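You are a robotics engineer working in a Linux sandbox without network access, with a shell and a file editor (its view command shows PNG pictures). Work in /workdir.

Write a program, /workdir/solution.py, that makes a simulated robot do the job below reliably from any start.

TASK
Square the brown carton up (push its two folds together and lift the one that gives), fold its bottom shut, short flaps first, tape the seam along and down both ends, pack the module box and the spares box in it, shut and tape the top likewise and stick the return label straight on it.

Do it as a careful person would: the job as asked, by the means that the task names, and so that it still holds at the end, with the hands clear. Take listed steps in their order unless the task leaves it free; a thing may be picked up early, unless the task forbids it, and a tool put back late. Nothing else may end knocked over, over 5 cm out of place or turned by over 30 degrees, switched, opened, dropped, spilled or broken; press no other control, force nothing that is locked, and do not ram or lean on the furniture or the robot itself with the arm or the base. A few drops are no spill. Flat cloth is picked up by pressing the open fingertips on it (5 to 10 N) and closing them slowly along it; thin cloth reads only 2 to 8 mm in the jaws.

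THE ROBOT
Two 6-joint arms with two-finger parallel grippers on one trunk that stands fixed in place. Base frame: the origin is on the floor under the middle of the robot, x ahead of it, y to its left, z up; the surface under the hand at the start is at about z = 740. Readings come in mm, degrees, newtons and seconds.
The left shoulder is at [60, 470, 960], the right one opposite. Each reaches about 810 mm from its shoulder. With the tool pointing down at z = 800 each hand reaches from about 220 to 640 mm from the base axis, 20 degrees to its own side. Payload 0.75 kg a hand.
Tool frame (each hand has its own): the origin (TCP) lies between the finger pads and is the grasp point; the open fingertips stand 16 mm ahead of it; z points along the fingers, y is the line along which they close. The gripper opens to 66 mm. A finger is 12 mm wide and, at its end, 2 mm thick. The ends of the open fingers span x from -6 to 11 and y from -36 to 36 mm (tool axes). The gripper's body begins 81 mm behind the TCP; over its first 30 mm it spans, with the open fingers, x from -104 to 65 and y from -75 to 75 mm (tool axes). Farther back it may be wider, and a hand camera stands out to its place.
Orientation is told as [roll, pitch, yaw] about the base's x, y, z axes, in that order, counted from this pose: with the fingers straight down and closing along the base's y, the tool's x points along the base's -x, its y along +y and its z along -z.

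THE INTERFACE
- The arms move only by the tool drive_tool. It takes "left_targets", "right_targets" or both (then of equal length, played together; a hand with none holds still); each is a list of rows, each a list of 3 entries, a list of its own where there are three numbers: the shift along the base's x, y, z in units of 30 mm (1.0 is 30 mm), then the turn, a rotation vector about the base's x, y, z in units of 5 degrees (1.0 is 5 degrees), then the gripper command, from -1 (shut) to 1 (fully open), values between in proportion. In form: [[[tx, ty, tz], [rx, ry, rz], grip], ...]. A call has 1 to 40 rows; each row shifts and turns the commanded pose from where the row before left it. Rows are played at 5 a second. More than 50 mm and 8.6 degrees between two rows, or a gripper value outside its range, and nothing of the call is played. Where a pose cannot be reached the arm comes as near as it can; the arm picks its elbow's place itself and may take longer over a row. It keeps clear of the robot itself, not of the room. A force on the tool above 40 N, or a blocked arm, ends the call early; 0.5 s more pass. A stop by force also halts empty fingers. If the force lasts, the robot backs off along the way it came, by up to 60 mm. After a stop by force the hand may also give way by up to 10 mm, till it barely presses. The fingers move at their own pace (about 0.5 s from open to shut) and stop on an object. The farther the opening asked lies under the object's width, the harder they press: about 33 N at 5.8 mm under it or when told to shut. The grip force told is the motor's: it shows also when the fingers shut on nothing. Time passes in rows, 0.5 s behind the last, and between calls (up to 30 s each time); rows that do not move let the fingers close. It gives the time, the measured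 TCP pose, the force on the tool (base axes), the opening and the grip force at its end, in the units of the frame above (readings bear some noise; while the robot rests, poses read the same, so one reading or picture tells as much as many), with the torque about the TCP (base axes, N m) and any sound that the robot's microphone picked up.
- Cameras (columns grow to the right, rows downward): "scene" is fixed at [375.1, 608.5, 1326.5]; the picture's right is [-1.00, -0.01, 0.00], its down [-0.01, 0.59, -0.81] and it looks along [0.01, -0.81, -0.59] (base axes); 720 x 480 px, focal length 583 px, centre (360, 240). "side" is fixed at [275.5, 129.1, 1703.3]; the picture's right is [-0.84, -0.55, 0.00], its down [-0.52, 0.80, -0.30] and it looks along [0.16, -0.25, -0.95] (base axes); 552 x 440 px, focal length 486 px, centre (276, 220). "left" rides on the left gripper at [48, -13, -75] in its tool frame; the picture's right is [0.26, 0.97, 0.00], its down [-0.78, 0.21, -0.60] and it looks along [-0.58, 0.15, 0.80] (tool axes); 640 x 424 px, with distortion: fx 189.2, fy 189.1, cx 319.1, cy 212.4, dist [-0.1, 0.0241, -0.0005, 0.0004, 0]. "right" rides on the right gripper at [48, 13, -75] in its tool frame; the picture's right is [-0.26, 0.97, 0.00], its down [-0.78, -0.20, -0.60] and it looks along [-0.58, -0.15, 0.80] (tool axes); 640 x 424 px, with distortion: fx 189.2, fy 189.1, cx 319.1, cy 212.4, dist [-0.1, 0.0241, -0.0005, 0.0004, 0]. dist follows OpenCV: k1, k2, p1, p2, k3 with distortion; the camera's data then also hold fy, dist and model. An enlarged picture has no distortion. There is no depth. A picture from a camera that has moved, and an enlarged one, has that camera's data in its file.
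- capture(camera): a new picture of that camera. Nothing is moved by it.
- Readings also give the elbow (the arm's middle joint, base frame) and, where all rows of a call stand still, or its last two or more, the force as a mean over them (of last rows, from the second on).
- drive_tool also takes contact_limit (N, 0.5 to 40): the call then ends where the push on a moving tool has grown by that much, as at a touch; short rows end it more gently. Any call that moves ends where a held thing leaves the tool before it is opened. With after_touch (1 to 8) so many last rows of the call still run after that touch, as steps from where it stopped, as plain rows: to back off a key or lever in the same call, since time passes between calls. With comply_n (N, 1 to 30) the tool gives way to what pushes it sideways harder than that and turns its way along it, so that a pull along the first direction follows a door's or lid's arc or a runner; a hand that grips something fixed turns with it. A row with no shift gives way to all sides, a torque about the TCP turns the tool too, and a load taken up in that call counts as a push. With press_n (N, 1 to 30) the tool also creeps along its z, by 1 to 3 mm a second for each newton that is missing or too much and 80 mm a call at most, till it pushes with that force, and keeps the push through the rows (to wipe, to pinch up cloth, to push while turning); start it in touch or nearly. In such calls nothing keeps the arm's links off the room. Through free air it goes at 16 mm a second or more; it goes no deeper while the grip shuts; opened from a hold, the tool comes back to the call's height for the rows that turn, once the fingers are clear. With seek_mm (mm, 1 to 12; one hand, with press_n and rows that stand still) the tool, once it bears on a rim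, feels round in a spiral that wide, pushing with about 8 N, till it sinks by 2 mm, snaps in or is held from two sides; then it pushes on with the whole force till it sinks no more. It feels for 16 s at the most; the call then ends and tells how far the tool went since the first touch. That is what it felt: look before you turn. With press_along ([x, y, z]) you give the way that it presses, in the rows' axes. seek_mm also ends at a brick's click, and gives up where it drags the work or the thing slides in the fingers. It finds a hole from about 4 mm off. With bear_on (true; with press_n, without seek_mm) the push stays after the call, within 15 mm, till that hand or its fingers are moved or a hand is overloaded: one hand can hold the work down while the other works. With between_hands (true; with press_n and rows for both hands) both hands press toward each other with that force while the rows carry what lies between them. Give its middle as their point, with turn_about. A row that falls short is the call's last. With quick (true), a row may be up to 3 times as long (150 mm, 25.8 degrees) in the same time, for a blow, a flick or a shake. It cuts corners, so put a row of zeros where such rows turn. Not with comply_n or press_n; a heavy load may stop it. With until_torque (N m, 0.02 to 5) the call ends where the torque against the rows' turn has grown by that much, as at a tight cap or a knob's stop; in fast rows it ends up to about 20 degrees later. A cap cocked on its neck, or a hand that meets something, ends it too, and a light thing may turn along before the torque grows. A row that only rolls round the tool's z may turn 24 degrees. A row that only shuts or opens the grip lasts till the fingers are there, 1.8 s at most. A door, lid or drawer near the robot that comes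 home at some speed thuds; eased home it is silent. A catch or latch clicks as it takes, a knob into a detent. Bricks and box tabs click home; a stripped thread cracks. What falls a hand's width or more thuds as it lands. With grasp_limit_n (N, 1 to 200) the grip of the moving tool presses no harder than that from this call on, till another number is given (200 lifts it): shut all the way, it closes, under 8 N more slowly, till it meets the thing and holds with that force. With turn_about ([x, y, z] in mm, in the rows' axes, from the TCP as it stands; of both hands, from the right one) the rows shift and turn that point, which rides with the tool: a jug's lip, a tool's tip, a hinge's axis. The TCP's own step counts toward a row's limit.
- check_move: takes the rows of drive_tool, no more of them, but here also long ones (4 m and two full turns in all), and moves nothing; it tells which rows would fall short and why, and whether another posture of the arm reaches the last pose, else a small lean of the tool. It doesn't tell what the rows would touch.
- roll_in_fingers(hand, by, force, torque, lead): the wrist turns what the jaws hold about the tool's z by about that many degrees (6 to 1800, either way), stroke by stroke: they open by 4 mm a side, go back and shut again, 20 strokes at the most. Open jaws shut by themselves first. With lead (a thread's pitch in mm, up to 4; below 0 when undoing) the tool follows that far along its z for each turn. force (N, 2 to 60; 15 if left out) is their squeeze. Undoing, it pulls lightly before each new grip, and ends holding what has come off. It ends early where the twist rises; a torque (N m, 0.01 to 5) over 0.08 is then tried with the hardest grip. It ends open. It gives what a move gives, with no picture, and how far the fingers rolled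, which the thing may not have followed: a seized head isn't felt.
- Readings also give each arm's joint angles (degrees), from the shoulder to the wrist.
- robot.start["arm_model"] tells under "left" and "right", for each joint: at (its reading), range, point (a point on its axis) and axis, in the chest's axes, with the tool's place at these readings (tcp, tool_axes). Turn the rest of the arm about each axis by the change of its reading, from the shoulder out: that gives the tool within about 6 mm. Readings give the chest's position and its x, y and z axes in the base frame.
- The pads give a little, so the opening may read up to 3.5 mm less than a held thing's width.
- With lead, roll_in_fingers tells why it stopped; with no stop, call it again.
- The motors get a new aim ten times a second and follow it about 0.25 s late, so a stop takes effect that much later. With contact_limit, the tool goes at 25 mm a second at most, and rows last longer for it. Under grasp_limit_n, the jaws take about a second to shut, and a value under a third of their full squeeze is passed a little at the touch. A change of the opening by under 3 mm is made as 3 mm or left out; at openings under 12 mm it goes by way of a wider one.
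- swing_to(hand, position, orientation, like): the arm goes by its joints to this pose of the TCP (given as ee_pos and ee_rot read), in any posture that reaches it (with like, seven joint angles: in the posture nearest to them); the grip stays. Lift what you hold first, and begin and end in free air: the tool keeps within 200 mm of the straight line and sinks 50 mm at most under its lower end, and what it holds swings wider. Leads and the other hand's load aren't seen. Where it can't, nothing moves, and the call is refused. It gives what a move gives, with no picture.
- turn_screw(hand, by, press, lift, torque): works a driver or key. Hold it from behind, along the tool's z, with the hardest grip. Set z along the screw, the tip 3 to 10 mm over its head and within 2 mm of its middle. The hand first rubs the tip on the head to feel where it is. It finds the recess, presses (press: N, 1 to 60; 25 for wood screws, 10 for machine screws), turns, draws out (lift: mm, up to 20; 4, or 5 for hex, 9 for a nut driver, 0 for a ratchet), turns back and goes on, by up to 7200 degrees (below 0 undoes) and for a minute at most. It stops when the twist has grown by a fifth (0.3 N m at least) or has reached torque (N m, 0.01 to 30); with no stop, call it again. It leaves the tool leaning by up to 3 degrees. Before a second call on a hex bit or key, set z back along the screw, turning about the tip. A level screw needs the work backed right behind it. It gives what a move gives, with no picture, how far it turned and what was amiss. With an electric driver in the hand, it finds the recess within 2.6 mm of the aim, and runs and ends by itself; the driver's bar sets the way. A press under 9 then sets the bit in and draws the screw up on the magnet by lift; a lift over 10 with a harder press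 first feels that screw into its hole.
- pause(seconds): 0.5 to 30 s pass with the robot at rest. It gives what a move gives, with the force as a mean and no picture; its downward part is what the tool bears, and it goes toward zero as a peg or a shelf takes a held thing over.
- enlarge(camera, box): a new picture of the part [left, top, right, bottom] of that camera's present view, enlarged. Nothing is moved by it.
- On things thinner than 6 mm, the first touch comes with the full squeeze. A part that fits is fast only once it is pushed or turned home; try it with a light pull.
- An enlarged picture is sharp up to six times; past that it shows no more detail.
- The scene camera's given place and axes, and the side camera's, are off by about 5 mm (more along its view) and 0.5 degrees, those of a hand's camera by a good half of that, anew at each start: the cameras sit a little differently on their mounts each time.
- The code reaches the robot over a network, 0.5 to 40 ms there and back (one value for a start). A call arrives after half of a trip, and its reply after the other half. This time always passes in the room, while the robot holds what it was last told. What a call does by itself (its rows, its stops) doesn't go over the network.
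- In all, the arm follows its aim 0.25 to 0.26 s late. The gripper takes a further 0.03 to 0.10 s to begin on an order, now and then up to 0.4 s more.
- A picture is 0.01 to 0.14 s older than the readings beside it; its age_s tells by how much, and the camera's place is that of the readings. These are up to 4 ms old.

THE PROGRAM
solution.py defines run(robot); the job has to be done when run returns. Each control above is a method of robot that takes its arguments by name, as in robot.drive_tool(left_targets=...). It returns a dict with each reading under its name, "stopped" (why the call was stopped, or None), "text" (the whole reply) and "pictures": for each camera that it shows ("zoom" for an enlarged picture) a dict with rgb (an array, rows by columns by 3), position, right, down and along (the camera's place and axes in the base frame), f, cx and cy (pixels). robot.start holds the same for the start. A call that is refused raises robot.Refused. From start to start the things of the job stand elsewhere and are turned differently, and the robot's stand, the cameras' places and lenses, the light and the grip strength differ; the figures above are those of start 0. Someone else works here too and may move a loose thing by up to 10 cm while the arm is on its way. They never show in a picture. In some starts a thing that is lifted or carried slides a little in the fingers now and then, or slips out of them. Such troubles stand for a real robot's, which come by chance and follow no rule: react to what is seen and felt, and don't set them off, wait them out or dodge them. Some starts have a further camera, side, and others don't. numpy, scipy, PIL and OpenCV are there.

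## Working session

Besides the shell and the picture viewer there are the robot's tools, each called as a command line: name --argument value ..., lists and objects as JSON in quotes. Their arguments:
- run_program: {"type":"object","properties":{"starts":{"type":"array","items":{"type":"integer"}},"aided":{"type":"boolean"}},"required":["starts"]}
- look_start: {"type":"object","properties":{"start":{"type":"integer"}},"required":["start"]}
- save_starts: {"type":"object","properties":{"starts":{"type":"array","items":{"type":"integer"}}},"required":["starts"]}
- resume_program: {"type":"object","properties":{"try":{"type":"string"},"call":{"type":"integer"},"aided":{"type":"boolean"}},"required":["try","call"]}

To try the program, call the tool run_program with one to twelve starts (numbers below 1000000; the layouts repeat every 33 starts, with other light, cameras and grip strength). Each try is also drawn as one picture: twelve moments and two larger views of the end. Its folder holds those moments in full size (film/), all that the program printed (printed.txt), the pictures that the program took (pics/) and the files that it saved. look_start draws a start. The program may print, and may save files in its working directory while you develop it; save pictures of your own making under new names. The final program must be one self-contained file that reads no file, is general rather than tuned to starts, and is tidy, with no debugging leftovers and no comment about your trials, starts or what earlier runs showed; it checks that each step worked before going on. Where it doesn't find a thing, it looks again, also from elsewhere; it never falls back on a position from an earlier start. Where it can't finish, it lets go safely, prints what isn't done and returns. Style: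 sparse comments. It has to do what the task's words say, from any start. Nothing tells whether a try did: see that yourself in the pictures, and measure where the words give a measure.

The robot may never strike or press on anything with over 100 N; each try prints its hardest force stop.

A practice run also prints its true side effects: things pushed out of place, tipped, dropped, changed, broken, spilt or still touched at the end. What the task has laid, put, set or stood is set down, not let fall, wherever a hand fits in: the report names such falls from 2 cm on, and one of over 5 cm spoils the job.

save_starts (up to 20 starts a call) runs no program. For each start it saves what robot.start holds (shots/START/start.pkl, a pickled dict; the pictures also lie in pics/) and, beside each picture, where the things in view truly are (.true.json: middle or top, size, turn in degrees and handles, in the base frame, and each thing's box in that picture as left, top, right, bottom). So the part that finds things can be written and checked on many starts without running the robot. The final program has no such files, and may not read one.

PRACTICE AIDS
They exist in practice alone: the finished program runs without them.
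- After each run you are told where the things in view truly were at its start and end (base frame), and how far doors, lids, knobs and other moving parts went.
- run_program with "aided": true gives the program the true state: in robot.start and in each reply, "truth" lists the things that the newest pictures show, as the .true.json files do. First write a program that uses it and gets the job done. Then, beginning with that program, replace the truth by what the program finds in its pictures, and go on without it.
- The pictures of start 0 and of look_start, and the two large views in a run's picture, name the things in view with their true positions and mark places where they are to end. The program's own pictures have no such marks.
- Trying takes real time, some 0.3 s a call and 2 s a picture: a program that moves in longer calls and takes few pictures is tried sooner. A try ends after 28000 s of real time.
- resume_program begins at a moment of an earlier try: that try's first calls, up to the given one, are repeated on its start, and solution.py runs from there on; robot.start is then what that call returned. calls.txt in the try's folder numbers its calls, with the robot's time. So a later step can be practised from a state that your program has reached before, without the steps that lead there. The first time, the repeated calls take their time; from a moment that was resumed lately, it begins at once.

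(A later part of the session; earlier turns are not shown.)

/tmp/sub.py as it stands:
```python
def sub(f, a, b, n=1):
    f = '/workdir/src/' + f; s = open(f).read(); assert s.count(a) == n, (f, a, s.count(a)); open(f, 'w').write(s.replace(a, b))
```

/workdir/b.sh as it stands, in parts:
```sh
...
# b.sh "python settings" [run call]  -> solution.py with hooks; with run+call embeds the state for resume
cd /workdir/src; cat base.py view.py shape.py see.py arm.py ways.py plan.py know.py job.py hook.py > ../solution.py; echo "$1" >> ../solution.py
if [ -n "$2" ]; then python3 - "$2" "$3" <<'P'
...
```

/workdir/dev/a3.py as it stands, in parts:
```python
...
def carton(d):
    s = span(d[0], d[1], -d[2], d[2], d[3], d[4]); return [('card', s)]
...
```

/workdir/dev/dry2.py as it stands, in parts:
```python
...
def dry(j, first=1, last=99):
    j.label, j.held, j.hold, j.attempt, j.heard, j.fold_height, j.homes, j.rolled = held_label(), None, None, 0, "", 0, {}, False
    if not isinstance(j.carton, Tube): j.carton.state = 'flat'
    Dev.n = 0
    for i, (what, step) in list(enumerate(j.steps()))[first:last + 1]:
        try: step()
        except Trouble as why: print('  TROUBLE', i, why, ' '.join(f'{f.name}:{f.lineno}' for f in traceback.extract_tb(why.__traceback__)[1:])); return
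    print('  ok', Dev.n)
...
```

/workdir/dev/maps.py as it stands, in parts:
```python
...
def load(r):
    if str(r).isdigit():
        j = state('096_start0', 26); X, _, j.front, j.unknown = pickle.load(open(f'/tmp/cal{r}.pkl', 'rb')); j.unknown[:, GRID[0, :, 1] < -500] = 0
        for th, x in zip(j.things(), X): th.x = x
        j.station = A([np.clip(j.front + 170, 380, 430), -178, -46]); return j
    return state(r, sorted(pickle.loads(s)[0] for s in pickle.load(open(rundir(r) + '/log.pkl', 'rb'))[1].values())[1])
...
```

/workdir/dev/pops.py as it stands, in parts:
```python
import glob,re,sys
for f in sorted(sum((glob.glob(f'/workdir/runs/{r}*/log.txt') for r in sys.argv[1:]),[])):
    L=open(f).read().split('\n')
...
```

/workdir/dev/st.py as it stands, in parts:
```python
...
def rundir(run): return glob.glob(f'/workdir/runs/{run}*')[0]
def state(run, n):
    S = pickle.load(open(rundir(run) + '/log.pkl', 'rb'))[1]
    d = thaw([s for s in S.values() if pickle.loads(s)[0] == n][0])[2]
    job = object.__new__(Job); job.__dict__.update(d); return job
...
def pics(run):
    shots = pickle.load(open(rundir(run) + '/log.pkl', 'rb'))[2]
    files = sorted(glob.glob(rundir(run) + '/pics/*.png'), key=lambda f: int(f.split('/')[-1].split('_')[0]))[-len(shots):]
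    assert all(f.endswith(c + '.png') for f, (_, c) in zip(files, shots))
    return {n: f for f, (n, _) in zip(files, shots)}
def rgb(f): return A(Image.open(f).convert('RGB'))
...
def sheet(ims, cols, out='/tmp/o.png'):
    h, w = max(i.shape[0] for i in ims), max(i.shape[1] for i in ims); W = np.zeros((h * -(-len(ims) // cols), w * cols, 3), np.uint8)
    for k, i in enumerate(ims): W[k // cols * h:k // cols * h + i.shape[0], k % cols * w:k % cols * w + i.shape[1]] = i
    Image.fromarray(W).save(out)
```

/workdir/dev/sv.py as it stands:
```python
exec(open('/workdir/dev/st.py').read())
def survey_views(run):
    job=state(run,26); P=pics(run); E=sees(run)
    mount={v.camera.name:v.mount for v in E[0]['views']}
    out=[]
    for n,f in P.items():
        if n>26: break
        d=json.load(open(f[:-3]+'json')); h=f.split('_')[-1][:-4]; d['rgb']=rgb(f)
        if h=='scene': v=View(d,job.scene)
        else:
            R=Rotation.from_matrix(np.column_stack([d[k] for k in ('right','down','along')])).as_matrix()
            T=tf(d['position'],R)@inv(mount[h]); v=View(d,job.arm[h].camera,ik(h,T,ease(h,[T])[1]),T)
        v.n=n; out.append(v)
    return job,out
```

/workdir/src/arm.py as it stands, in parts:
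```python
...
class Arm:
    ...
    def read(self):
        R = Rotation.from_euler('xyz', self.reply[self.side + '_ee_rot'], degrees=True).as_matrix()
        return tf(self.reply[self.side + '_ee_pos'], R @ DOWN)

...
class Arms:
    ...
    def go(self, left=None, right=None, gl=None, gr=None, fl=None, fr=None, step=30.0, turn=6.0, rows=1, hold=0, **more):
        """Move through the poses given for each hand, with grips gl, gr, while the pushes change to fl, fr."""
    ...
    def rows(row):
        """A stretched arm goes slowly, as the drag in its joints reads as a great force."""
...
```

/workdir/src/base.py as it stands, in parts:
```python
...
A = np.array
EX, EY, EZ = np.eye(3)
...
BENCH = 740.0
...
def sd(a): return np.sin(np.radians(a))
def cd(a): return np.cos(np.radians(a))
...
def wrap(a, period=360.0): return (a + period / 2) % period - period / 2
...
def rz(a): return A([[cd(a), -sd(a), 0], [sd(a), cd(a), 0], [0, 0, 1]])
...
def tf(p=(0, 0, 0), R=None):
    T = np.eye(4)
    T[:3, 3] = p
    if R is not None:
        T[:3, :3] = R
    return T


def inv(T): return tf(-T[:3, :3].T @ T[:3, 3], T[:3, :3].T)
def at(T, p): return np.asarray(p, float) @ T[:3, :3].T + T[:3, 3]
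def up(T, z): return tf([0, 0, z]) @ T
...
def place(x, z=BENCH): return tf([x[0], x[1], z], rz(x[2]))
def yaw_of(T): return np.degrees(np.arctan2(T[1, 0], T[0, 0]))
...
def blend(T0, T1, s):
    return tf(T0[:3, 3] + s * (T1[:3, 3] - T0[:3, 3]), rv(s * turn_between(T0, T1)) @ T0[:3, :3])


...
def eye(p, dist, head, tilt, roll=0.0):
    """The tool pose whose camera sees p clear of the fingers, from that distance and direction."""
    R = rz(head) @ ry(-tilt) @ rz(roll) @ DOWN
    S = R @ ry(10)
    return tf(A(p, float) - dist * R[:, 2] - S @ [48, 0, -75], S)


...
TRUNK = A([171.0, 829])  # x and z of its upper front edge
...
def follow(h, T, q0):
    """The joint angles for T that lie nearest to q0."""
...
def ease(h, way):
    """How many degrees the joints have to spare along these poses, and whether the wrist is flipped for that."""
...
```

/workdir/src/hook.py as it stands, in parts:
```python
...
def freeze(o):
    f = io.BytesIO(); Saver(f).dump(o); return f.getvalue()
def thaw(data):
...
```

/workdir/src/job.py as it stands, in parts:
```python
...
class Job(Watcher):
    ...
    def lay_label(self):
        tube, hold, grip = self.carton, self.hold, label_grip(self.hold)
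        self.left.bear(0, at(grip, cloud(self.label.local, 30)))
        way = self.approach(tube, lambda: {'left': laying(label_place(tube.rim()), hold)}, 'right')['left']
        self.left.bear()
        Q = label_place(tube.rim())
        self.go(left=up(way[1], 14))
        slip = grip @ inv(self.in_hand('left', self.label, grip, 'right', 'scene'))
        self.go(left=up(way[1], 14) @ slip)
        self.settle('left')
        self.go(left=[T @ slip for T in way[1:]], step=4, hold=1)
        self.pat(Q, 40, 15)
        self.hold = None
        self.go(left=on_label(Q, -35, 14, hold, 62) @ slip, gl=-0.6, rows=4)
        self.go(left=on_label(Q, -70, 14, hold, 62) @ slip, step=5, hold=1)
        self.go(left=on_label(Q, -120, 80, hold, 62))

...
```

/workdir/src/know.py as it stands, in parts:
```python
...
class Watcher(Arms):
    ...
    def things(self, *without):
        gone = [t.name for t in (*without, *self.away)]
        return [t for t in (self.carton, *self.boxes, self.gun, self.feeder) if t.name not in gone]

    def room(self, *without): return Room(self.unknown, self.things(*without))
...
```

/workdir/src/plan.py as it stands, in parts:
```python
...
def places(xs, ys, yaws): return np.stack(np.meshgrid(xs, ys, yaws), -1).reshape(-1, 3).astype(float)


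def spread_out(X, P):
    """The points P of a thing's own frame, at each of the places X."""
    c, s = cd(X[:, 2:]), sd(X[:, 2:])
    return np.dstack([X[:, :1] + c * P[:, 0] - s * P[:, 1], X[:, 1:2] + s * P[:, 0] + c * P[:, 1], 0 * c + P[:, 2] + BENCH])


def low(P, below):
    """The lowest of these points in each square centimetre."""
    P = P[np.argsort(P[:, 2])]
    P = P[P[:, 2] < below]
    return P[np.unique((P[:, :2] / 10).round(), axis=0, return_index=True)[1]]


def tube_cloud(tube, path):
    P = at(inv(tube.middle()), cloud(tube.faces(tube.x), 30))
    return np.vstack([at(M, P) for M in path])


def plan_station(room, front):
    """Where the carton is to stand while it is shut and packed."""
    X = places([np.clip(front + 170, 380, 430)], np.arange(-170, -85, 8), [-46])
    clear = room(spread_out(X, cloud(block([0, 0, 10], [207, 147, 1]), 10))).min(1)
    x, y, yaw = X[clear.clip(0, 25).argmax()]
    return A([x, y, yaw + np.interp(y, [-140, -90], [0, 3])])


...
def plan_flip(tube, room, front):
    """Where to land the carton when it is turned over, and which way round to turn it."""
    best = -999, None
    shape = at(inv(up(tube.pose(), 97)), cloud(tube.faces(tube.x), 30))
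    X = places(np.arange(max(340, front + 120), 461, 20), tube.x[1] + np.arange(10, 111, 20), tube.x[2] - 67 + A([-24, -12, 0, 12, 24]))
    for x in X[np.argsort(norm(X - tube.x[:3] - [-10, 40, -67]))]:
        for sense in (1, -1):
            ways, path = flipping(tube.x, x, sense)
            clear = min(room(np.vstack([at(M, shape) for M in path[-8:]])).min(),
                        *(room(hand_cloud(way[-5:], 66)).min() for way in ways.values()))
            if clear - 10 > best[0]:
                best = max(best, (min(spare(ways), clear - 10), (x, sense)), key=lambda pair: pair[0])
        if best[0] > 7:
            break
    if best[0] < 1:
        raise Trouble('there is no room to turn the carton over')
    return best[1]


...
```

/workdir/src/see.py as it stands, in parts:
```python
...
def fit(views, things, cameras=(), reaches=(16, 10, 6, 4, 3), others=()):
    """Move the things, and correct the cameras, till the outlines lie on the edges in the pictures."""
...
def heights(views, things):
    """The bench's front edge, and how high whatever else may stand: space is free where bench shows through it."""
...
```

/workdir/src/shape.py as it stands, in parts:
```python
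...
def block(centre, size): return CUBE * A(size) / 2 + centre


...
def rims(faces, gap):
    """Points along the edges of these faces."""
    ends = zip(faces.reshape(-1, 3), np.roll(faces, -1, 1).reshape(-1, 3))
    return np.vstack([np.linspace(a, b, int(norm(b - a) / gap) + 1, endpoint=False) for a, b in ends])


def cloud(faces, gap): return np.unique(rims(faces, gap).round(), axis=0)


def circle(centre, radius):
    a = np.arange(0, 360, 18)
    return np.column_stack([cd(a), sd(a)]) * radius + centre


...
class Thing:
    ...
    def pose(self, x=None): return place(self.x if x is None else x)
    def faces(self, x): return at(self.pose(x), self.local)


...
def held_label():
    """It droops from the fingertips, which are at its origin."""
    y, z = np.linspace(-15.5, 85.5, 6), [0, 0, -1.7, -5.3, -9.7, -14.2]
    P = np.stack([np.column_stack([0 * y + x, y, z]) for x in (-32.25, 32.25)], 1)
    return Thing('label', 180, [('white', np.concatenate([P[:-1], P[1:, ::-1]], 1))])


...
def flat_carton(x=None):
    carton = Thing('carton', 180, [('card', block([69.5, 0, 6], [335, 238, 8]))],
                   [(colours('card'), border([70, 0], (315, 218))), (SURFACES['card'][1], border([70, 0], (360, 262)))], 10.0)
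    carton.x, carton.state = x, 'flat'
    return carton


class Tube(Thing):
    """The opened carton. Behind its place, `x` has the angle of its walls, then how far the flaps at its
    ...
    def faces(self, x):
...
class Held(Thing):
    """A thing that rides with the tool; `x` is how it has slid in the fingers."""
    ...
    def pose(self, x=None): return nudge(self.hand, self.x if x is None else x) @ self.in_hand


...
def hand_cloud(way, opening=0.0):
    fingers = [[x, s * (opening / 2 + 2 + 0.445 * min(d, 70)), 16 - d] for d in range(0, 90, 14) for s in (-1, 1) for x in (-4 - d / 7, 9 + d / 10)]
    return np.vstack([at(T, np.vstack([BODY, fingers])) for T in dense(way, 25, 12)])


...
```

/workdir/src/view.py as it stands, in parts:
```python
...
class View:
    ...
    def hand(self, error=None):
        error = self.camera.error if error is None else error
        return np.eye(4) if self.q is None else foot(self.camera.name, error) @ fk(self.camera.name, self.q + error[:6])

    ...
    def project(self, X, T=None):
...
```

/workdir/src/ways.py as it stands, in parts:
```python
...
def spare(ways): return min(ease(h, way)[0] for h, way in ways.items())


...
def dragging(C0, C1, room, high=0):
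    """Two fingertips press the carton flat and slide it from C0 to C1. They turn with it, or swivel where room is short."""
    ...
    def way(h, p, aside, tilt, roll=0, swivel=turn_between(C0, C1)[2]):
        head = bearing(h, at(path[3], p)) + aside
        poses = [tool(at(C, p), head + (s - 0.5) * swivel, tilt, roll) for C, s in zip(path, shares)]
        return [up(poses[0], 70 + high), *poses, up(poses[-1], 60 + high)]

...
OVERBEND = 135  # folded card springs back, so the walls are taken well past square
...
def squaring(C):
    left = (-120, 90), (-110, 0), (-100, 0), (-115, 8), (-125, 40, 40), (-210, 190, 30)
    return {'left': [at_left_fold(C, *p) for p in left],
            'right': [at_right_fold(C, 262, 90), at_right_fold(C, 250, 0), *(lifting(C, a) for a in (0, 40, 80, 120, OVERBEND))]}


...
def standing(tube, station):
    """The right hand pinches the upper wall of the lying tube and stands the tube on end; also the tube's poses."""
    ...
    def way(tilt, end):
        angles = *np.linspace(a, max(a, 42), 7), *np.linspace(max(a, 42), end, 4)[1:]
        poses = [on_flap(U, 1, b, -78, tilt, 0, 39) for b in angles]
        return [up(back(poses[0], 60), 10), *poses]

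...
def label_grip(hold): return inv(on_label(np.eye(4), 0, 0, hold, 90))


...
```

View /tmp/o.png

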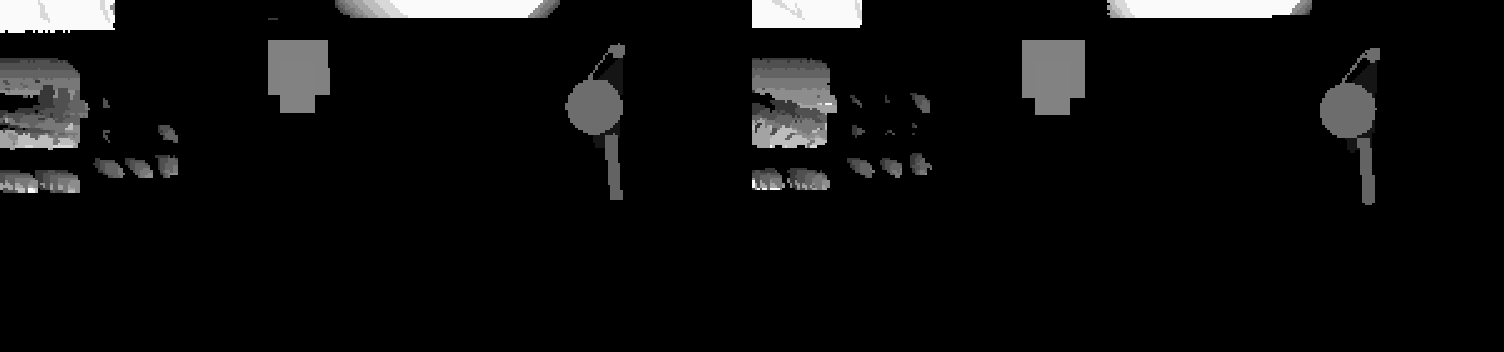

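```bash
cd /workdir/src; PYTHONPATH=/tmp python3 - <<'E'
from sub import sub
sub('plan.py', "np.arange(max(340, front + 120), 461, 20)", "np.arange(np.clip(front + 120, 340, 460), 461, 20)")
E
cd ..; cat > dev/dry3.py <<'E'
import sys
args = sys.argv[1:]; __name__ = 'x'
exec(open('/workdir/dev/dry2.py').read())
import io, contextlib
seed = int(args[0]); runs = open('/tmp/lay.txt').read().split()
for k in (map(int, args[1:]) if args[1:] else range(33)):
    r = runs[k]; rng = np.random.default_rng(1000 * seed + k)
    j = state(r, sorted(pickle.loads(s)[0] for s in pickle.load(open(rundir(r) + '/log.pkl', 'rb'))[1].values())[1])
    try: j2, V = survey_views(r); j.front, j.unknown = heights(V, j2.things())
    except Exception as e: pass
    d = A([5 if seed % 2 else -5, rng.choice([-5, 0, 5])]); df = d[0] + rng.choice([0, 5]) * np.sign(d[0])
    j.unknown = np.roll(j.unknown, tuple(d // 5), (0, 1)); j.front += df
    for t in j.things(): t.x = t.x + np.r_[d + rng.normal(0, 1.5, 2), rng.normal(0, 0.7)]
    j.away = []; j.attempt = 0; j.station = plan_station(j.room(j.carton, *j.boxes), j.front)
    f = io.StringIO()
    with contextlib.redirect_stdout(f): dry(j)
    L = f.getvalue().splitlines()
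    print(k, d, df, j.station, 'carries', sum('carry' in l for l in L), 'drags', sum('drag' in l for l in L), [l.strip()[:60] for l in L if 'gap' in l], L[-1][:200], flush=True)
E
export OMP_NUM_THREADS=1 OPENBLAS_NUM_THREADS=1; (nohup python3 dev/dry3.py 1 > /tmp/d1.txt 2>&1 &) ; (nohup python3 dev/dry3.py 2 > /tmp/d2.txt 2>&1 &) ; sleep 2; cat runs/147_start236/pics/$(ls runs/147_start236/pics | grep left.json | tail -3 | head -1) | head -c 900
```

```text
{"position": [292.4, -151.1, 977.8], "right": [-0.4467, 0.0843, -0.8907], "down": [0.1253, 0.9916, 0.031], "along": [0.8859, -0.0977, -0.4536], "f": 189.2, "cx": 319.1, "cy": 212.4, "fy": 189.1, "dist": [-0.1, 0.0241, -0.0005, 0.0004, 0], "model": "radial", "age_s": 0.099}
```

```bash
cd /workdir; cat > /tmp/lab4.py <<'E'
exec(open('/workdir/dev/st.py').read())
import re
data = thaw(open('/tmp/lab.pkl', 'rb').read()); out = []
for d in data:
    run = d['run']; log = open(rundir(run) + '/log.txt').read(); n = int(re.findall(r'\[(\d+)\] HELD label', log)[-1]); P = pics(run)
    fs = [P[n - 2], P[n - 1], P[n]]; assert [f.split('_')[-1] for f in fs] == ['left.png', 'right.png', 'scene.png']
    c = json.load(open(fs[0][:-3] + 'json')); v = d['views'][0]
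    R = Rotation.from_matrix(np.column_stack([c[k] for k in ('right', 'down', 'along')])).as_matrix()
    q = follow('left', tf(c['position'], R) @ inv(v.mount), v.q); w = copy.copy(v); w.q = q
    line = re.findall(r'HELD label m\S+ \[(.*?)\] \[(.*?)\] err .*? yaw (\S+)', log)[-1]
    out.append({**d, 'views': [w, *d['views'][1:]], 'files': fs, 'hi': d})
    out[-1]['nominal'] = float(line[2]) - 0
    out[-1]['rot'] = A(line[1].split(), float)
open('/tmp/lab_low.pkl', 'wb').write(freeze(out)); print(len(out))
for d in out:
    for v, f in zip(d['views'], d['files']): v.rgb = rgb(f)
    V = d['views']; hand = V[0].hand(); grip = label_grip(d['hold'])
    gs = [Held(held_label(), hand, grip, p) for p in (0, -9, 9)]
    for g in gs: fit(V[1:], [g], others=d['others'])
    g = max(gs, key=lambda t: t.support * t.match * (1.1 if t is gs[0] else 1))
    print(d['run'], d['hold'], 'nominal', round(wrap(yaw_of(hand @ grip) - d['true']['yaw'], 180), 1), 'fit', round(wrap(yaw_of(g.pose()) - d['true']['yaw'], 180), 1), round(g.match, 2), g.x.round(1), gs.index(g))
    for v in V: v.rgb = v.sorted = None
E
python3 /tmp/lab4.py
```

```text
40
122_start22 (0, -90) nominal -1.3 fit -0.8 0.88 [ 2.   0.6 -0.6 -0.8  0.6  0.2] 0
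122_start47 (0, -90) nominal 0.0 fit -1.1 0.9 [ 2.4 -0.  -1.9  0.7 -1.   0.6] 0
122_start48 (10, -90) nominal -1.0 fit -3.5 0.57 [-0.4 -0.8  1.   1.  -2.8 -0.1] 0
122_start53 (0, -90) nominal -0.0 fit -0.9 0.82 [ 2.8  0.5 -0.1  0.2 -0.9 -0.1] 0
126_start23 (0, -90) nominal -0.1 fit -0.7 0.89 [ 1.5 -0.4 -2.7  0.9 -0.5  0.4] 0
126_start26 (0, -90) nominal -0.3 fit -0.1 0.85 [-0.5  0.6 -0.8 -1.   0.4  0.6] 0
126_start29 (0, -90) nominal 1.3 fit 1.3 0.77 [ 1.6 -0.2  0.4  1.1  0.1  0.1] 0
126_start30 (0, -90) nominal -1.4 fit -3.5 0.59 [ 2.9  0.2 -1.4  0.2 -2.3 -0.1] 0
126_start31 (0, 90) nominal 0.6 fit -0.1 0.84 [-2.1 -0.1 -2.3 -0.9  0.7  0.2] 0
126_start32 (0, -90) nominal -0.9 fit -0.8 0.9 [-2.7  0.8 -0.3 -1.6  0.3  0.5] 0
127_start33 (0, -90) nominal -0.1 fit -0.1 0.85 [-0.1  0.7 -0.9 -0.5  0.2  0.3] 0
127_start34 (0, -90) nominal -0.6 fit -3.8 0.83 [ 2.6  0.3 -4.4  0.2 -3.5  0.1] 0
127_start35 (0, -90) nominal -0.4 fit -0.9 0.87 [ 3.9  0.4 -1.6  0.5 -0.5  0.1] 0
127_start36 (0, -90) nominal -0.0 fit -0.8 0.89 [-0.5 -0.2 -2.1  0.5 -0.7  0.4] 0
127_start81 (10, -90) nominal -0.6 fit 0.3 0.87 [ 1.  -1.6 -4.7  1.9  1.1  0.7] 0
127_start83 (0, 90) nominal 0.1 fit -1.3 0.79 [-1.4 -0.3 -0.8 -0.5  1.3  0.3] 0
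127_start84 (10, -90) nominal -0.1 fit -0.2 0.89 [-0.2 -0.6 -1.2  0.6 -0.   0.4] 0
131_start38 (0, 90) nominal 0.2 fit 0.8 0.89 [-0.8 -0.2 -2.  -0.2 -0.9  0.5] 0
131_start41 (-10, 90) nominal 0.6 fit -0.4 0.6 [ 0.8 -0.4 -0.4  1.1  0.7  0.9] 0
131_start49 (0, -90) nominal 0.6 fit 0.6 0.78 [ 0.7  0.1 -0.3  0.6  0.1  0.3] 0
131_start52 (0, -90) nominal -0.9 fit -0.7 0.74 [ 3.7  0.3 -0.6 -0.6  0.5  0.6] 0
131_start57 (0, -90) nominal -1.0 fit -3.2 0.88 [ 1.6 -0.3 -1.9  0.7 -2.4  0.1] 0
131_start69 (0, -90) nominal -0.1 fit -3.9 0.54 [ 1.4  0.  -1.7  0.3 -4.   0.1] 0
132_start44 (0, -90) nominal 0.2 fit -0.1 0.66 [ 1.2 -0.2 -1.8  0.4 -0.1  0.4] 0
133_start51 (0, -90) nominal 1.1 fit 1.1 0.91 [-3.3 -0.   1.  -0.3  0.3  0.7] 0
133_start60 (0, -90) nominal -1.0 fit -2.3 0.67 [ 2.4  0.1 -0.1  0.8 -1.3  0.3] 0
133_start61 (0, -90) nominal 0.3 fit -0.8 0.84 [ 0.5  0.3 -2.1 -0.1 -1.2 -0. ] 0
133_start72 (0, -90) nominal -0.7 fit -1.3 0.77 [ 3.9  0.2  0.5  0.7 -0.7 -0. ] 0
133_start77 (0, -90) nominal -0.2 fit 0.3 0.89 [ 1.8  0.2 -1.4  0.2  0.6  0.2] 0
139_start143 (0, -90) nominal -0.0 fit 0.2 0.66 [ 0.7 -0.6 -2.4  1.2  0.4  0.2] 0
139_start144 (0, -90) nominal 0.4 fit -1.4 0.87 [-0.4 -0.2 -1.8  0.6 -2.   0.1] 0
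139_start151 (0, -90) nominal -0.1 fit -0.3 0.72 [ 1.3 -0.1 -1.6  0.6  0.   0.7] 0
139_start156 (0, -90) nominal -0.1 fit -0.3 0.77 [ 3.4  0.2 -0.6  1.1 -0.1  0.2] 0
139_start157 (20, -90) nominal -2.3 fit -0.3 0.89 [-0.  -0.1 -1.2  0.9  2.1  0.5] 0
139_start160 (0, -90) nominal -0.4 fit -2.4 0.81 [ 0.9 -0.1 -4.4  0.9 -2.1  0.1] 0
142_start140 (-10, 90) nominal 0.6 fit -2.8 0.79 [-3.4 -0.4 -5.3 -0.1  3.7 -0. ] 0
142_start145 (0, -90) nominal -0.4 fit -0.8 0.63 [ 6.4  0.2 -3.8  0.3 -0.5  0.1] 0
142_start147 (10, -90) nominal -2.1 fit 0.5 0.61 [ 0.1 -1.1 -5.2  1.4  2.8  0.1] 2
142_start150 (0, -90) nominal 0.6 fit 0.8 0.9 [-0.2  0.2 -2.1 -0.7  0.4  0.5] 0
142_start160 (0, -90) nominal -0.3 fit -2.1 0.81 [ 1.3  0.  -4.6  0.7 -2.   0.1] 0
```

```bash
cd /workdir; cat > /tmp/lab5.py <<'E'
exec(open('/workdir/dev/st.py').read())
data = thaw(open('/tmp/lab_low.pkl', 'rb').read()); ims = []
for d0 in data:
  if d0['run'] in ('127_start34', '142_start140', '131_start57'):
   for d in (d0, d0['hi']):
    V = [copy.copy(v) for v in d['views']]
    for v, f in zip(V, d['files']): v.rgb = rgb(f); v.sorted = None
    hand = V[0].hand(); grip = label_grip(d['hold'])
    g = Held(held_label(), hand, grip, 0); fit(V[1:], [g], others=d['others']); F = g.faces(g.x)
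    for v, half in zip(V[1:], (60, 60)):
        c = v.project(F.mean((0, 1))).astype(int); im = cv2.resize(v.rgb[c[1] - half:c[1] + half, c[0] - half:c[0] + half], None, fx=3, fy=3, interpolation=cv2.INTER_CUBIC)
        for p in v.project(rims(F, 6)[np.abs(at(inv(g.pose()), rims(F, 6))[:, 0]) > 32]): cv2.circle(im, tuple(((p - c + half + 0.5) * 3).astype(int).tolist()), 1, (255, 0, 0), -1)
        ims.append(im)
sheet(ims, 4)
E
python3 /tmp/lab5.py; cat /tmp/d1.txt /tmp/d2.txt
```

```text
0 [ 5 -5] 10 [ 430. -170.  -46.] carries 0 drags 0 []   TROUBLE 1 there is no room to square the carton up square_up:147 make_room:139
1 [5 5] 10 [ 430. -170.  -46.] carries 6 drags 1 []   ok 414
0 [-5 -5] -10 [ 410. -170.  -46.] carries 4 drags 1 []   ok 377
1 [-5 -5] -5 [ 430. -170.  -46.] carries 4 drags 1 []   ok 382
2 [-5  5] -10 [ 400. -170.  -46.] carries 5 drags 1 []   ok 392
3 [-5  5] -5 [ 380. -170.  -46.] carries 5 drags 1 []   ok 390
4 [-5  5] -10 [ 380. -170.  -46.] carries 5 drags 1 []   ok 388
5 [-5 -5] -10 [ 430. -170.  -46.] carries 5 drags 1 []   ok 405
```

View /tmp/o.png

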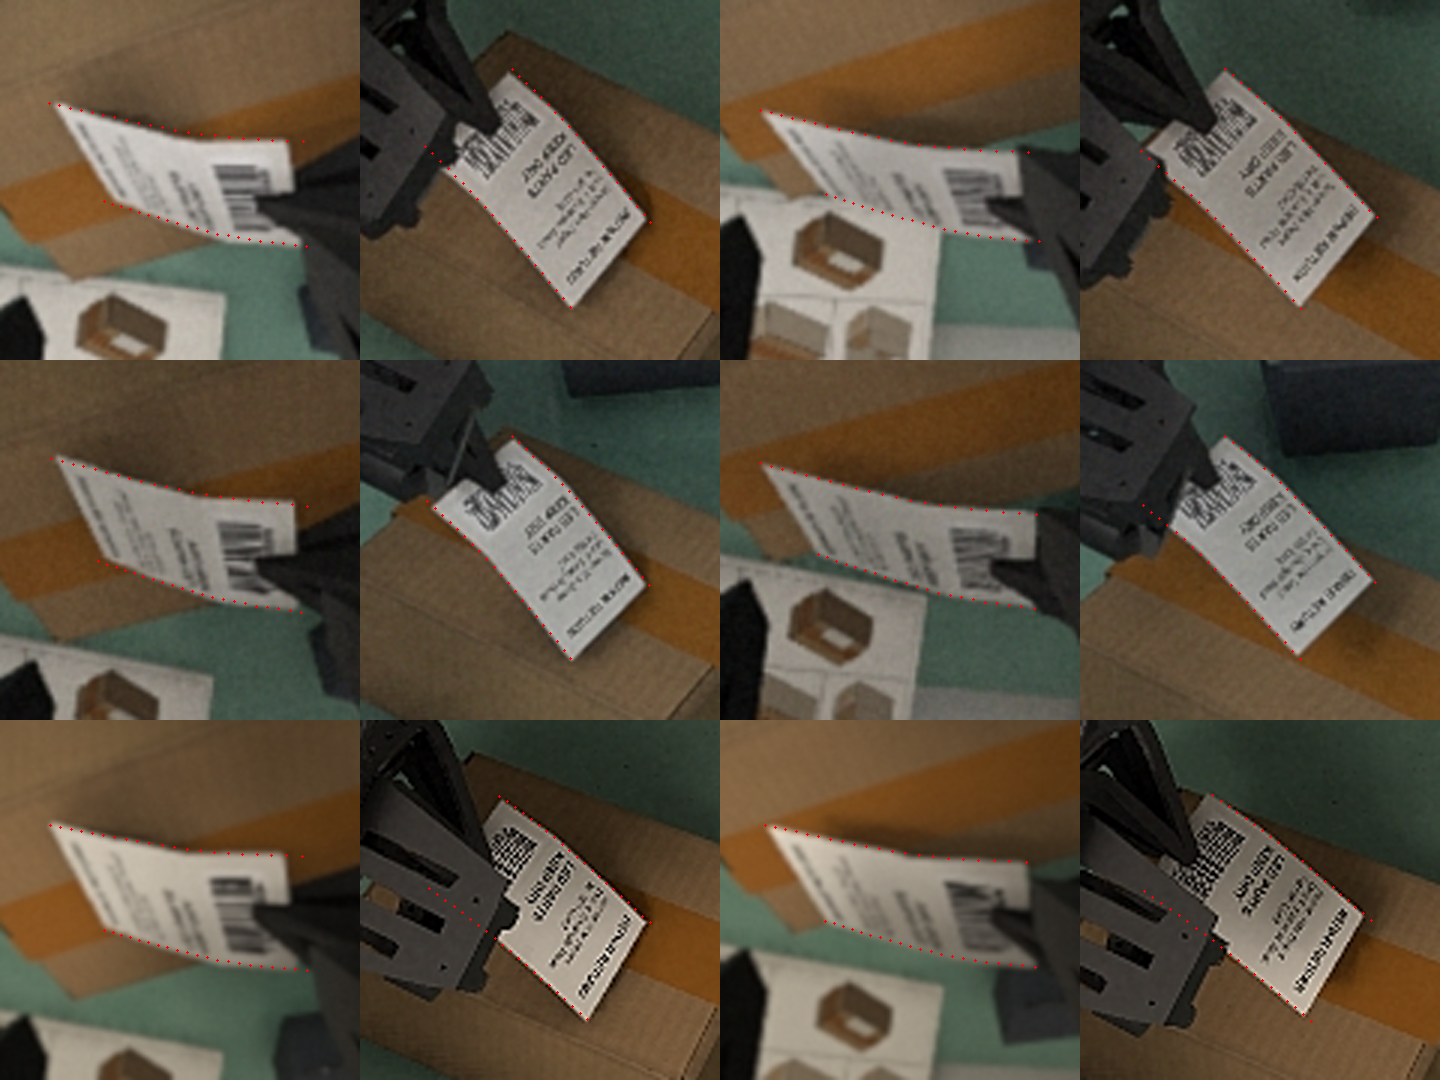

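```bash
cd /workdir; cat > /tmp/lab6.py <<'E'
exec(open('/workdir/dev/st.py').read())
data = thaw(open('/tmp/lab_low.pkl', 'rb').read())
class Three(Thing):
    def __init__(self, pinch):
        self.pinch = pinch
        super().__init__('label', 180, [('white', np.zeros((3, 4, 3)))])
        self.x, self.sigma = A([0, 0, 0, 0, 0, 11, 14, 33.7, 32.25]), A([4, 4, 3, 0.5, 5, 5, 5, 2, 2.])
    def faces(self, x):
        a = x[4:7]; y, z = -15.5 + np.r_[0, np.cumsum(x[7] * cd(a))], 15.5 * sd(a[0]) - np.r_[0, np.cumsum(x[7] * sd(a))]
        P = np.stack([np.column_stack([0 * y + s, y, z]) for s in (-x[8], x[8])], 1)
        return at(self.pinch @ tf(x[:3], rz(x[3])), np.concatenate([P[:-1], P[1:, ::-1]], 1))
X = []
for d0 in data:
  for d in (d0, d0['hi']):
    if d['hold'][0]: continue
    V = [copy.copy(v) for v in d['views']]
    for v, f in zip(V, d['files']): v.rgb = rgb(f); v.sorted = None
    g = Three(V[0].hand() @ label_grip(d['hold'])); fit(V[1:], [g], others=d['others']); X.append([*g.x, g.match])
X = A(X); np.set_printoptions(precision=2)
for k in (0, 1): print(np.median(X[k::2], 0), X[k::2].std(0))
E
python3 /tmp/lab6.py; cat /tmp/d1.txt /tmp/d2.txt | grep -v " ok "
```

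```text
[-0.81 -0.6   0.78 -0.05 -0.13 12.47 15.26 33.61 32.57  0.84] [1.85 1.1  1.12 0.06 0.53 2.34 2.31 0.28 0.25 0.08]
[ 0.09  1.15  0.46  0.    0.2  10.52 12.81 33.26 32.59  0.76] [1.99 1.88 1.18 0.06 0.51 0.43 0.6  0.49 0.31 0.09]
0 [ 5 -5] 10 [ 430. -170.  -46.] carries 0 drags 0 []   TROUBLE 1 there is no room to square the carton up square_up:147 make_room:139
3 [ 5 -5] 5 [ 380. -170.  -46.] carries 0 drags 0 []   TROUBLE 1 there is no room to square the carton up square_up:147 make_room:139
```

```bash
cd /workdir/src; PYTHONPATH=/tmp python3 - <<'E'
from sub import sub
sub('shape.py', "y, z = np.linspace(-15.5, 85.5, 6), [0, 0, -1.7, -5.3, -9.7, -14.2]", "y, z = A([-15.5, 18, 51, 84]), [0, 0, -6.1, -13.5]")
sub('shape.py', "for x in (-32.25, 32.25)], 1)", "for x in (-32.5, 32.5)], 1)")
sub('job.py', """        self.go(left=up(way[1], 14))
        slip = grip""", """        self.go(left=way[0], rows=3)
        slip = grip""")
E
cd ..; cat > /tmp/lab7.py <<'E'
exec(open('/workdir/dev/st.py').read())
data = thaw(open('/tmp/lab.pkl', 'rb').read()); R = []
for d in data:
    for v, f in zip(d['views'], d['files']): v.rgb = rgb(f)
    V = d['views']; hand = V[0].hand(); grip = label_grip(d['hold']); r = []
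    for off in (0, 9):
        gs = [Held(held_label(), hand, grip @ tf(R=rz(off)), p) for p in (0, -9, 9)]
        for g in gs: fit(V[1:], [g], others=d['others'])
        g = max(gs, key=lambda t: t.support * t.match * (1.1 if t is gs[0] else 1))
        r += [wrap(yaw_of(g.pose()) - d['true']['yaw'], 180), g.match]
    R.append(r)
    for v in V: v.rgb = v.sorted = None
R = A(R); np.set_printoptions(precision=2); print(R.mean(0), R.std(0), R.min(0), R.max(0))
E
python3 /tmp/lab7.py; sleep 420; cat /tmp/d1.txt /tmp/d2.txt | grep -v " ok "; wc -l /tmp/d?.txt
```

```text
[-0.3   0.74  0.14  0.74] [0.48 0.1  0.5  0.1 ] [-1.37  0.51 -1.13  0.47] [0.69 0.88 1.29 0.89]
Still running in the background as job /tmp/bash_jobs.1000/dea5365503b4 (pid 25864).
```

```bash
sleep 500; cat /tmp/d1.txt /tmp/d2.txt | grep -v " ok "; wc -l /tmp/d?.txt
```

```text
0 [ 5 -5] 10 [ 430. -170.  -46.] carries 0 drags 0 []   TROUBLE 1 there is no room to square the carton up square_up:147 make_room:139
3 [ 5 -5] 5 [ 380. -170.  -46.] carries 0 drags 0 []   TROUBLE 1 there is no room to square the carton up square_up:147 make_room:139
6 [5 0] 5 [ 380. -170.  -46.] carries 0 drags 0 []   TROUBLE 1 there is no room to square the carton up square_up:147 make_room:139
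12 [5 5] 5 [ 430. -170.  -46.] carries 0 drags 0 []   TROUBLE 1 there is no room to square the carton up square_up:147 make_room:139
Traceback (most recent call last):
  File "/workdir/dev/dry3.py", line 13, in <module>
    for t in j.things(): t.x = t.x + np.r_[d + rng.normal(0, 1.5, 2), rng.normal(0, 0.7)]
                               ~~~~^~~~~~~~~~~~~~~~~~~~~~~~~~~~~~~~~~~~~~~~~~~~~~~~~~~~~~
ValueError: operands could not be broadcast together with shapes (8,) (3,) 
Traceback (most recent call last):
  File "/workdir/dev/dry3.py", line 13, in <module>
    for t in j.things(): t.x = t.x + np.r_[d + rng.normal(0, 1.5, 2), rng.normal(0, 0.7)]
                               ~~~~^~~~~~~~~~~~~~~~~~~~~~~~~~~~~~~~~~~~~~~~~~~~~~~~~~~~~~
ValueError: operands could not be broadcast together with shapes (8,) (3,) 
  18 /tmp/d1.txt
  18 /tmp/d2.txt
  36 total
```

```bash
cd /workdir; export OMP_NUM_THREADS=1 OPENBLAS_NUM_THREADS=1; sed -i 's/127_start84/133_start51/' /tmp/lay.txt; (nohup python3 dev/dry3.py 1 $(seq 18 32) > /tmp/d1b.txt 2>&1 &); cat > /tmp/f2.py <<'E'
import sys
args = sys.argv[1:]; __name__ = 'x'
exec(open('/workdir/dev/dry2.py').read())
runs = open('/tmp/lay.txt').read().split(); cases = {}
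for k in (0, 3, 6, 12):
    r = runs[k]; rng = np.random.default_rng(1000 + k)
    j = state(r, sorted(pickle.loads(s)[0] for s in pickle.load(open(rundir(r) + '/log.pkl', 'rb'))[1].values())[1])
    try: j2, V = survey_views(r); j.front, j.unknown = heights(V, j2.things())
    except Exception as e: print('old map')
    print(k, 'front', j.front, [t.x.round() for t in j.things()])
    d = A([5, rng.choice([-5, 0, 5])]); df = d[0] + rng.choice([0, 5]) * np.sign(d[0])
    j.unknown = np.roll(j.unknown, tuple(d // 5), (0, 1)); j.front += df
    for t in j.things(): t.x = t.x + np.r_[d + rng.normal(0, 1.5, 2), rng.normal(0, 0.7)]
    j.away = []; j.attempt = 0; j.station = plan_station(j.room(j.carton, *j.boxes), j.front); cases[k] = j.__dict__
open('/tmp/cases.pkl', 'wb').write(freeze(cases))
E
python3 /tmp/f2.py; cat > /tmp/f3.py <<'E'
exec(open('/workdir/dev/st.py').read())
ims = []
for k, d in thaw(open('/tmp/cases.pkl', 'rb').read()).items():
    j = object.__new__(Job); j.__dict__.update(d); room, flat, front, station = j.room(j.carton, *j.boxes), flat_carton(j.carton.x[:3]), j.front, j.station
    im = (np.clip(j.room().reliefs[..., 0] - BENCH, 0, 280) ** 0.5 * 15).astype(np.uint8); im[int((front - 100) / 5)] = 255
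    ims.append(np.dstack([cv2.resize(im[::-1, ::-1], None, fx=2.5, fy=2.5, interpolation=0)] * 3))
    C0, slab, core = flat.pose(), cloud(flat.local, 15), cloud(block([69.5, 0, 6], [315, 218, 1]), 15)
    tubes = [Tube('lying', [0, 0, 0], a) for a in (22, 45, 90, 115, OVERBEND)]
    walls = np.vstack([cloud(t.faces(t.x), 20) - BENCH * EZ for t in tubes])
    parts = [low(hand_cloud(way), 130) for way in squaring(np.eye(4)).values()] + [low(np.vstack([slab, walls]), 130)]
    X = np.vstack([flat.x, places(np.arange(300, 481, 10), np.arange(-220, 161, 10), np.arange(-110, -49, 5))])
    edge = np.minimum(spread_out(X, A([[-110, 0, 0], [255, 0, 0]]))[..., 0].min(1) - 30, X[:, 0] + 70 * cd(X[:, 2]) - 95) - front
    trunk = spread_out(X, low(walls[walls[:, 2] > 25], 95))[..., 0].min(1) - TRUNK[0] - 17
    keep = (edge > -25) & (trunk > -8); X, edge, trunk = X[keep], edge[keep], trunk[keep]
    clear = A([room(P).min() for x in np.array_split(X, 40) for P in spread_out(x, np.vstack(parts))])
    keep = clear >= 2; X, edge, trunk, clear = X[keep], edge[keep], trunk[keep], clear[keep]
    touching = room(at(C0, core)) == 0; rows = []
    print(k, front, len(X))
    for x, e, t, c in zip(X, edge, trunk, clear):
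        C, tube = place(x), Tube('lying', x, 80); stages = [blend(C0, C, s) for s in np.linspace(0, 1, 9)]
        sp = spare(squaring(C))
        if sp < -1: continue
        hit = (room(A([at(T, core) for T in stages])) == 0)[:, ~touching].sum()
        way, path = standing(tube, station); carried = tube_cloud(tube, path)
        r = [e, 2 * t, c - 10, sp - 8, ease('right', way)[0] - 8, room(carried).min() - 10, room(hand_cloud(way, 66)).min() - 10]
        rows.append([min(r), *x, hit, *r])
    rows.sort(reverse=True)
    for r in rows[:7]:
        ways = dragging(C0, place(r[1:4]), room); print(A(r).round(), [(round(ease(h, w)[0]), round(room(hand_cloud(w)).min())) for h, w in ways.items()])
sheet(ims, 2)
E
python3 /tmp/f3.py
```

```text
0 front 250.0 [array([ 449., -184., -125.]), array([364.,  -8.,  -3.]), array([366., 158., -81.]), array([ 442., -527.,   11.]), array([ 489.,  139., -106.])]
3 front 205.0 [array([ 387., -144.,  -79.]), array([243., 130., -74.]), array([363., 168., -24.]), array([ 441., -498.,    6.]), array([ 473.,   93., -103.])]
6 front 190.0 [array([ 416., -172., -133.]), array([ 284.,    2., -166.]), array([328., 115., -95.]), array([ 404., -547.,   18.]), array([466.,  27., -81.])]
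12 front 300.0 [array([ 484., -192., -110.]), array([ 382.,  -23., -170.]), array([ 372.,   95., -113.]), array([ 522., -516.,   21.]), array([552.,  44., -95.])]
0 260.0 705
[ -10.  460. -190.  -95.    0.   99.  267.   -5.   -4.    5.   20.  -10.] [(14, 30), (28, 30)]
[ -10.  460. -200.  -95.    0.   99.  267.   -3.   -6.    5.   20.  -10.] [(12, 30), (27, 30)]
[ -10.  460. -210.  -95.    0.   99.  267.   -5.   -9.    5.   20.  -10.] [(11, 25), (27, 30)]
[ -10.  450. -180.  -95.    0.   89.  247.   -5.   -1.    5.   20.  -10.] [(15, 30), (24, 30)]
[ -10.  450. -190.  -95.    0.   89.  247.   -2.   -3.    5.   20.  -10.] [(15, 30), (25, 30)]
[ -10.  450. -190. -100.    0.   83.  210.   -5.   -7.    5.   20.  -10.] [(15, 30), (25, 30)]
[ -10.  450. -200.  -95.    0.   89.  247.   -2.   -4.    5.   20.  -10.] [(13, 30), (25, 30)]
3 210.0 269
[ -10.  430. -200.  -90.    0.  125.  246.   -5.    2.   19.   20.  -10.] [(14, 30), (26, 30)]
[ -10.  420. -200.  -90.    0.  115.  226.   -5.    3.   17.   20.  -10.] [(15, 30), (31, 30)]
[ -10.  410. -200.  -85.    0.  111.  174.   -6.    6.   14.   20.  -10.] [(16, 30), (25, 30)]
[ -10.  410. -200.  -90.    0.  105.  206.   -5.    4.   13.   20.  -10.] [(16, 30), (28, 30)]
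[ -10.  400. -190.  -85.    0.  101.  154.   -5.    8.   11.   20.  -10.] [(18, 30), (31, 30)]
[ -10.  400. -190.  -90.    0.   95.  186.   -5.    7.   11.   20.  -10.] [(18, 30), (26, 30)]
[ -10.  400. -190.  -95.    0.   89.  147.   -5.    4.   11.   20.  -10.] [(18, 30), (29, 30)]
6 195.0 47
[ -10.  380. -180.  -60.    0.  100.   -8.   -5.   -8.  -10.    5.  -10.] [(13, 30), (25, 30)]
[ -10.  350. -200.  -85.    0.   66.   54.   -5.   11.   -2.   15.  -10.] [(13, 30), (25, 30)]
[ -10.  350. -210.  -85.    0.   66.   54.   -2.   10.   -2.   20.  -10.] [(13, 30), (24, 30)]
[ -10.  350. -220.  -85.    0.   66.   54.   -2.    8.   -2.   20.  -10.] [(13, 30), (26, 29)]
[ -10.  340. -200.  -85.    0.   56.   34.   -5.   12.   -2.   20.  -10.] [(13, 30), (27, 30)]
[ -10.  340. -200.  -90.    0.   50.   66.   -5.   11.   -2.   20.  -10.] [(13, 30), (28, 30)]
[ -10.  340. -210.  -80.    0.   62.    5.   -7.    7.   -2.   20.  -10.] [(13, 30), (25, 30)]
12 305.0 764
[ -9. 400. -40. -50.   2.  -6.   3.  -5.   2.  -9.  -5.   0.] [(8, 30), (27, 30)]
[ -10.  460. -210.  -80.    0.   72.  245.   -5.    1.    5.   20.  -10.] [(11, 25), (30, 30)]
[ -10.  450. -200.  -80.    0.   62.  225.   -5.    3.    5.   20.  -10.] [(9, 25), (30, 30)]
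[ -10.  450. -200.  -90.    0.   50.  286.   -5.   -1.    5.   20.  -10.] [(13, 30), (27, 30)]
[ -10.  450. -210.  -80.    0.   62.  225.   -5.    2.    5.   20.  -10.] [(10, 25), (30, 30)]
[ -10.  440. -180.  -80.    0.   52.  205.   -5.    7.    5.   20.  -10.] [(12, 25), (29, 30)]
[ -10.  440. -190.  -80.    0.   52.  205.   -2.    6.    5.   20.  -10.] [(12, 25), (29, 30)]
```

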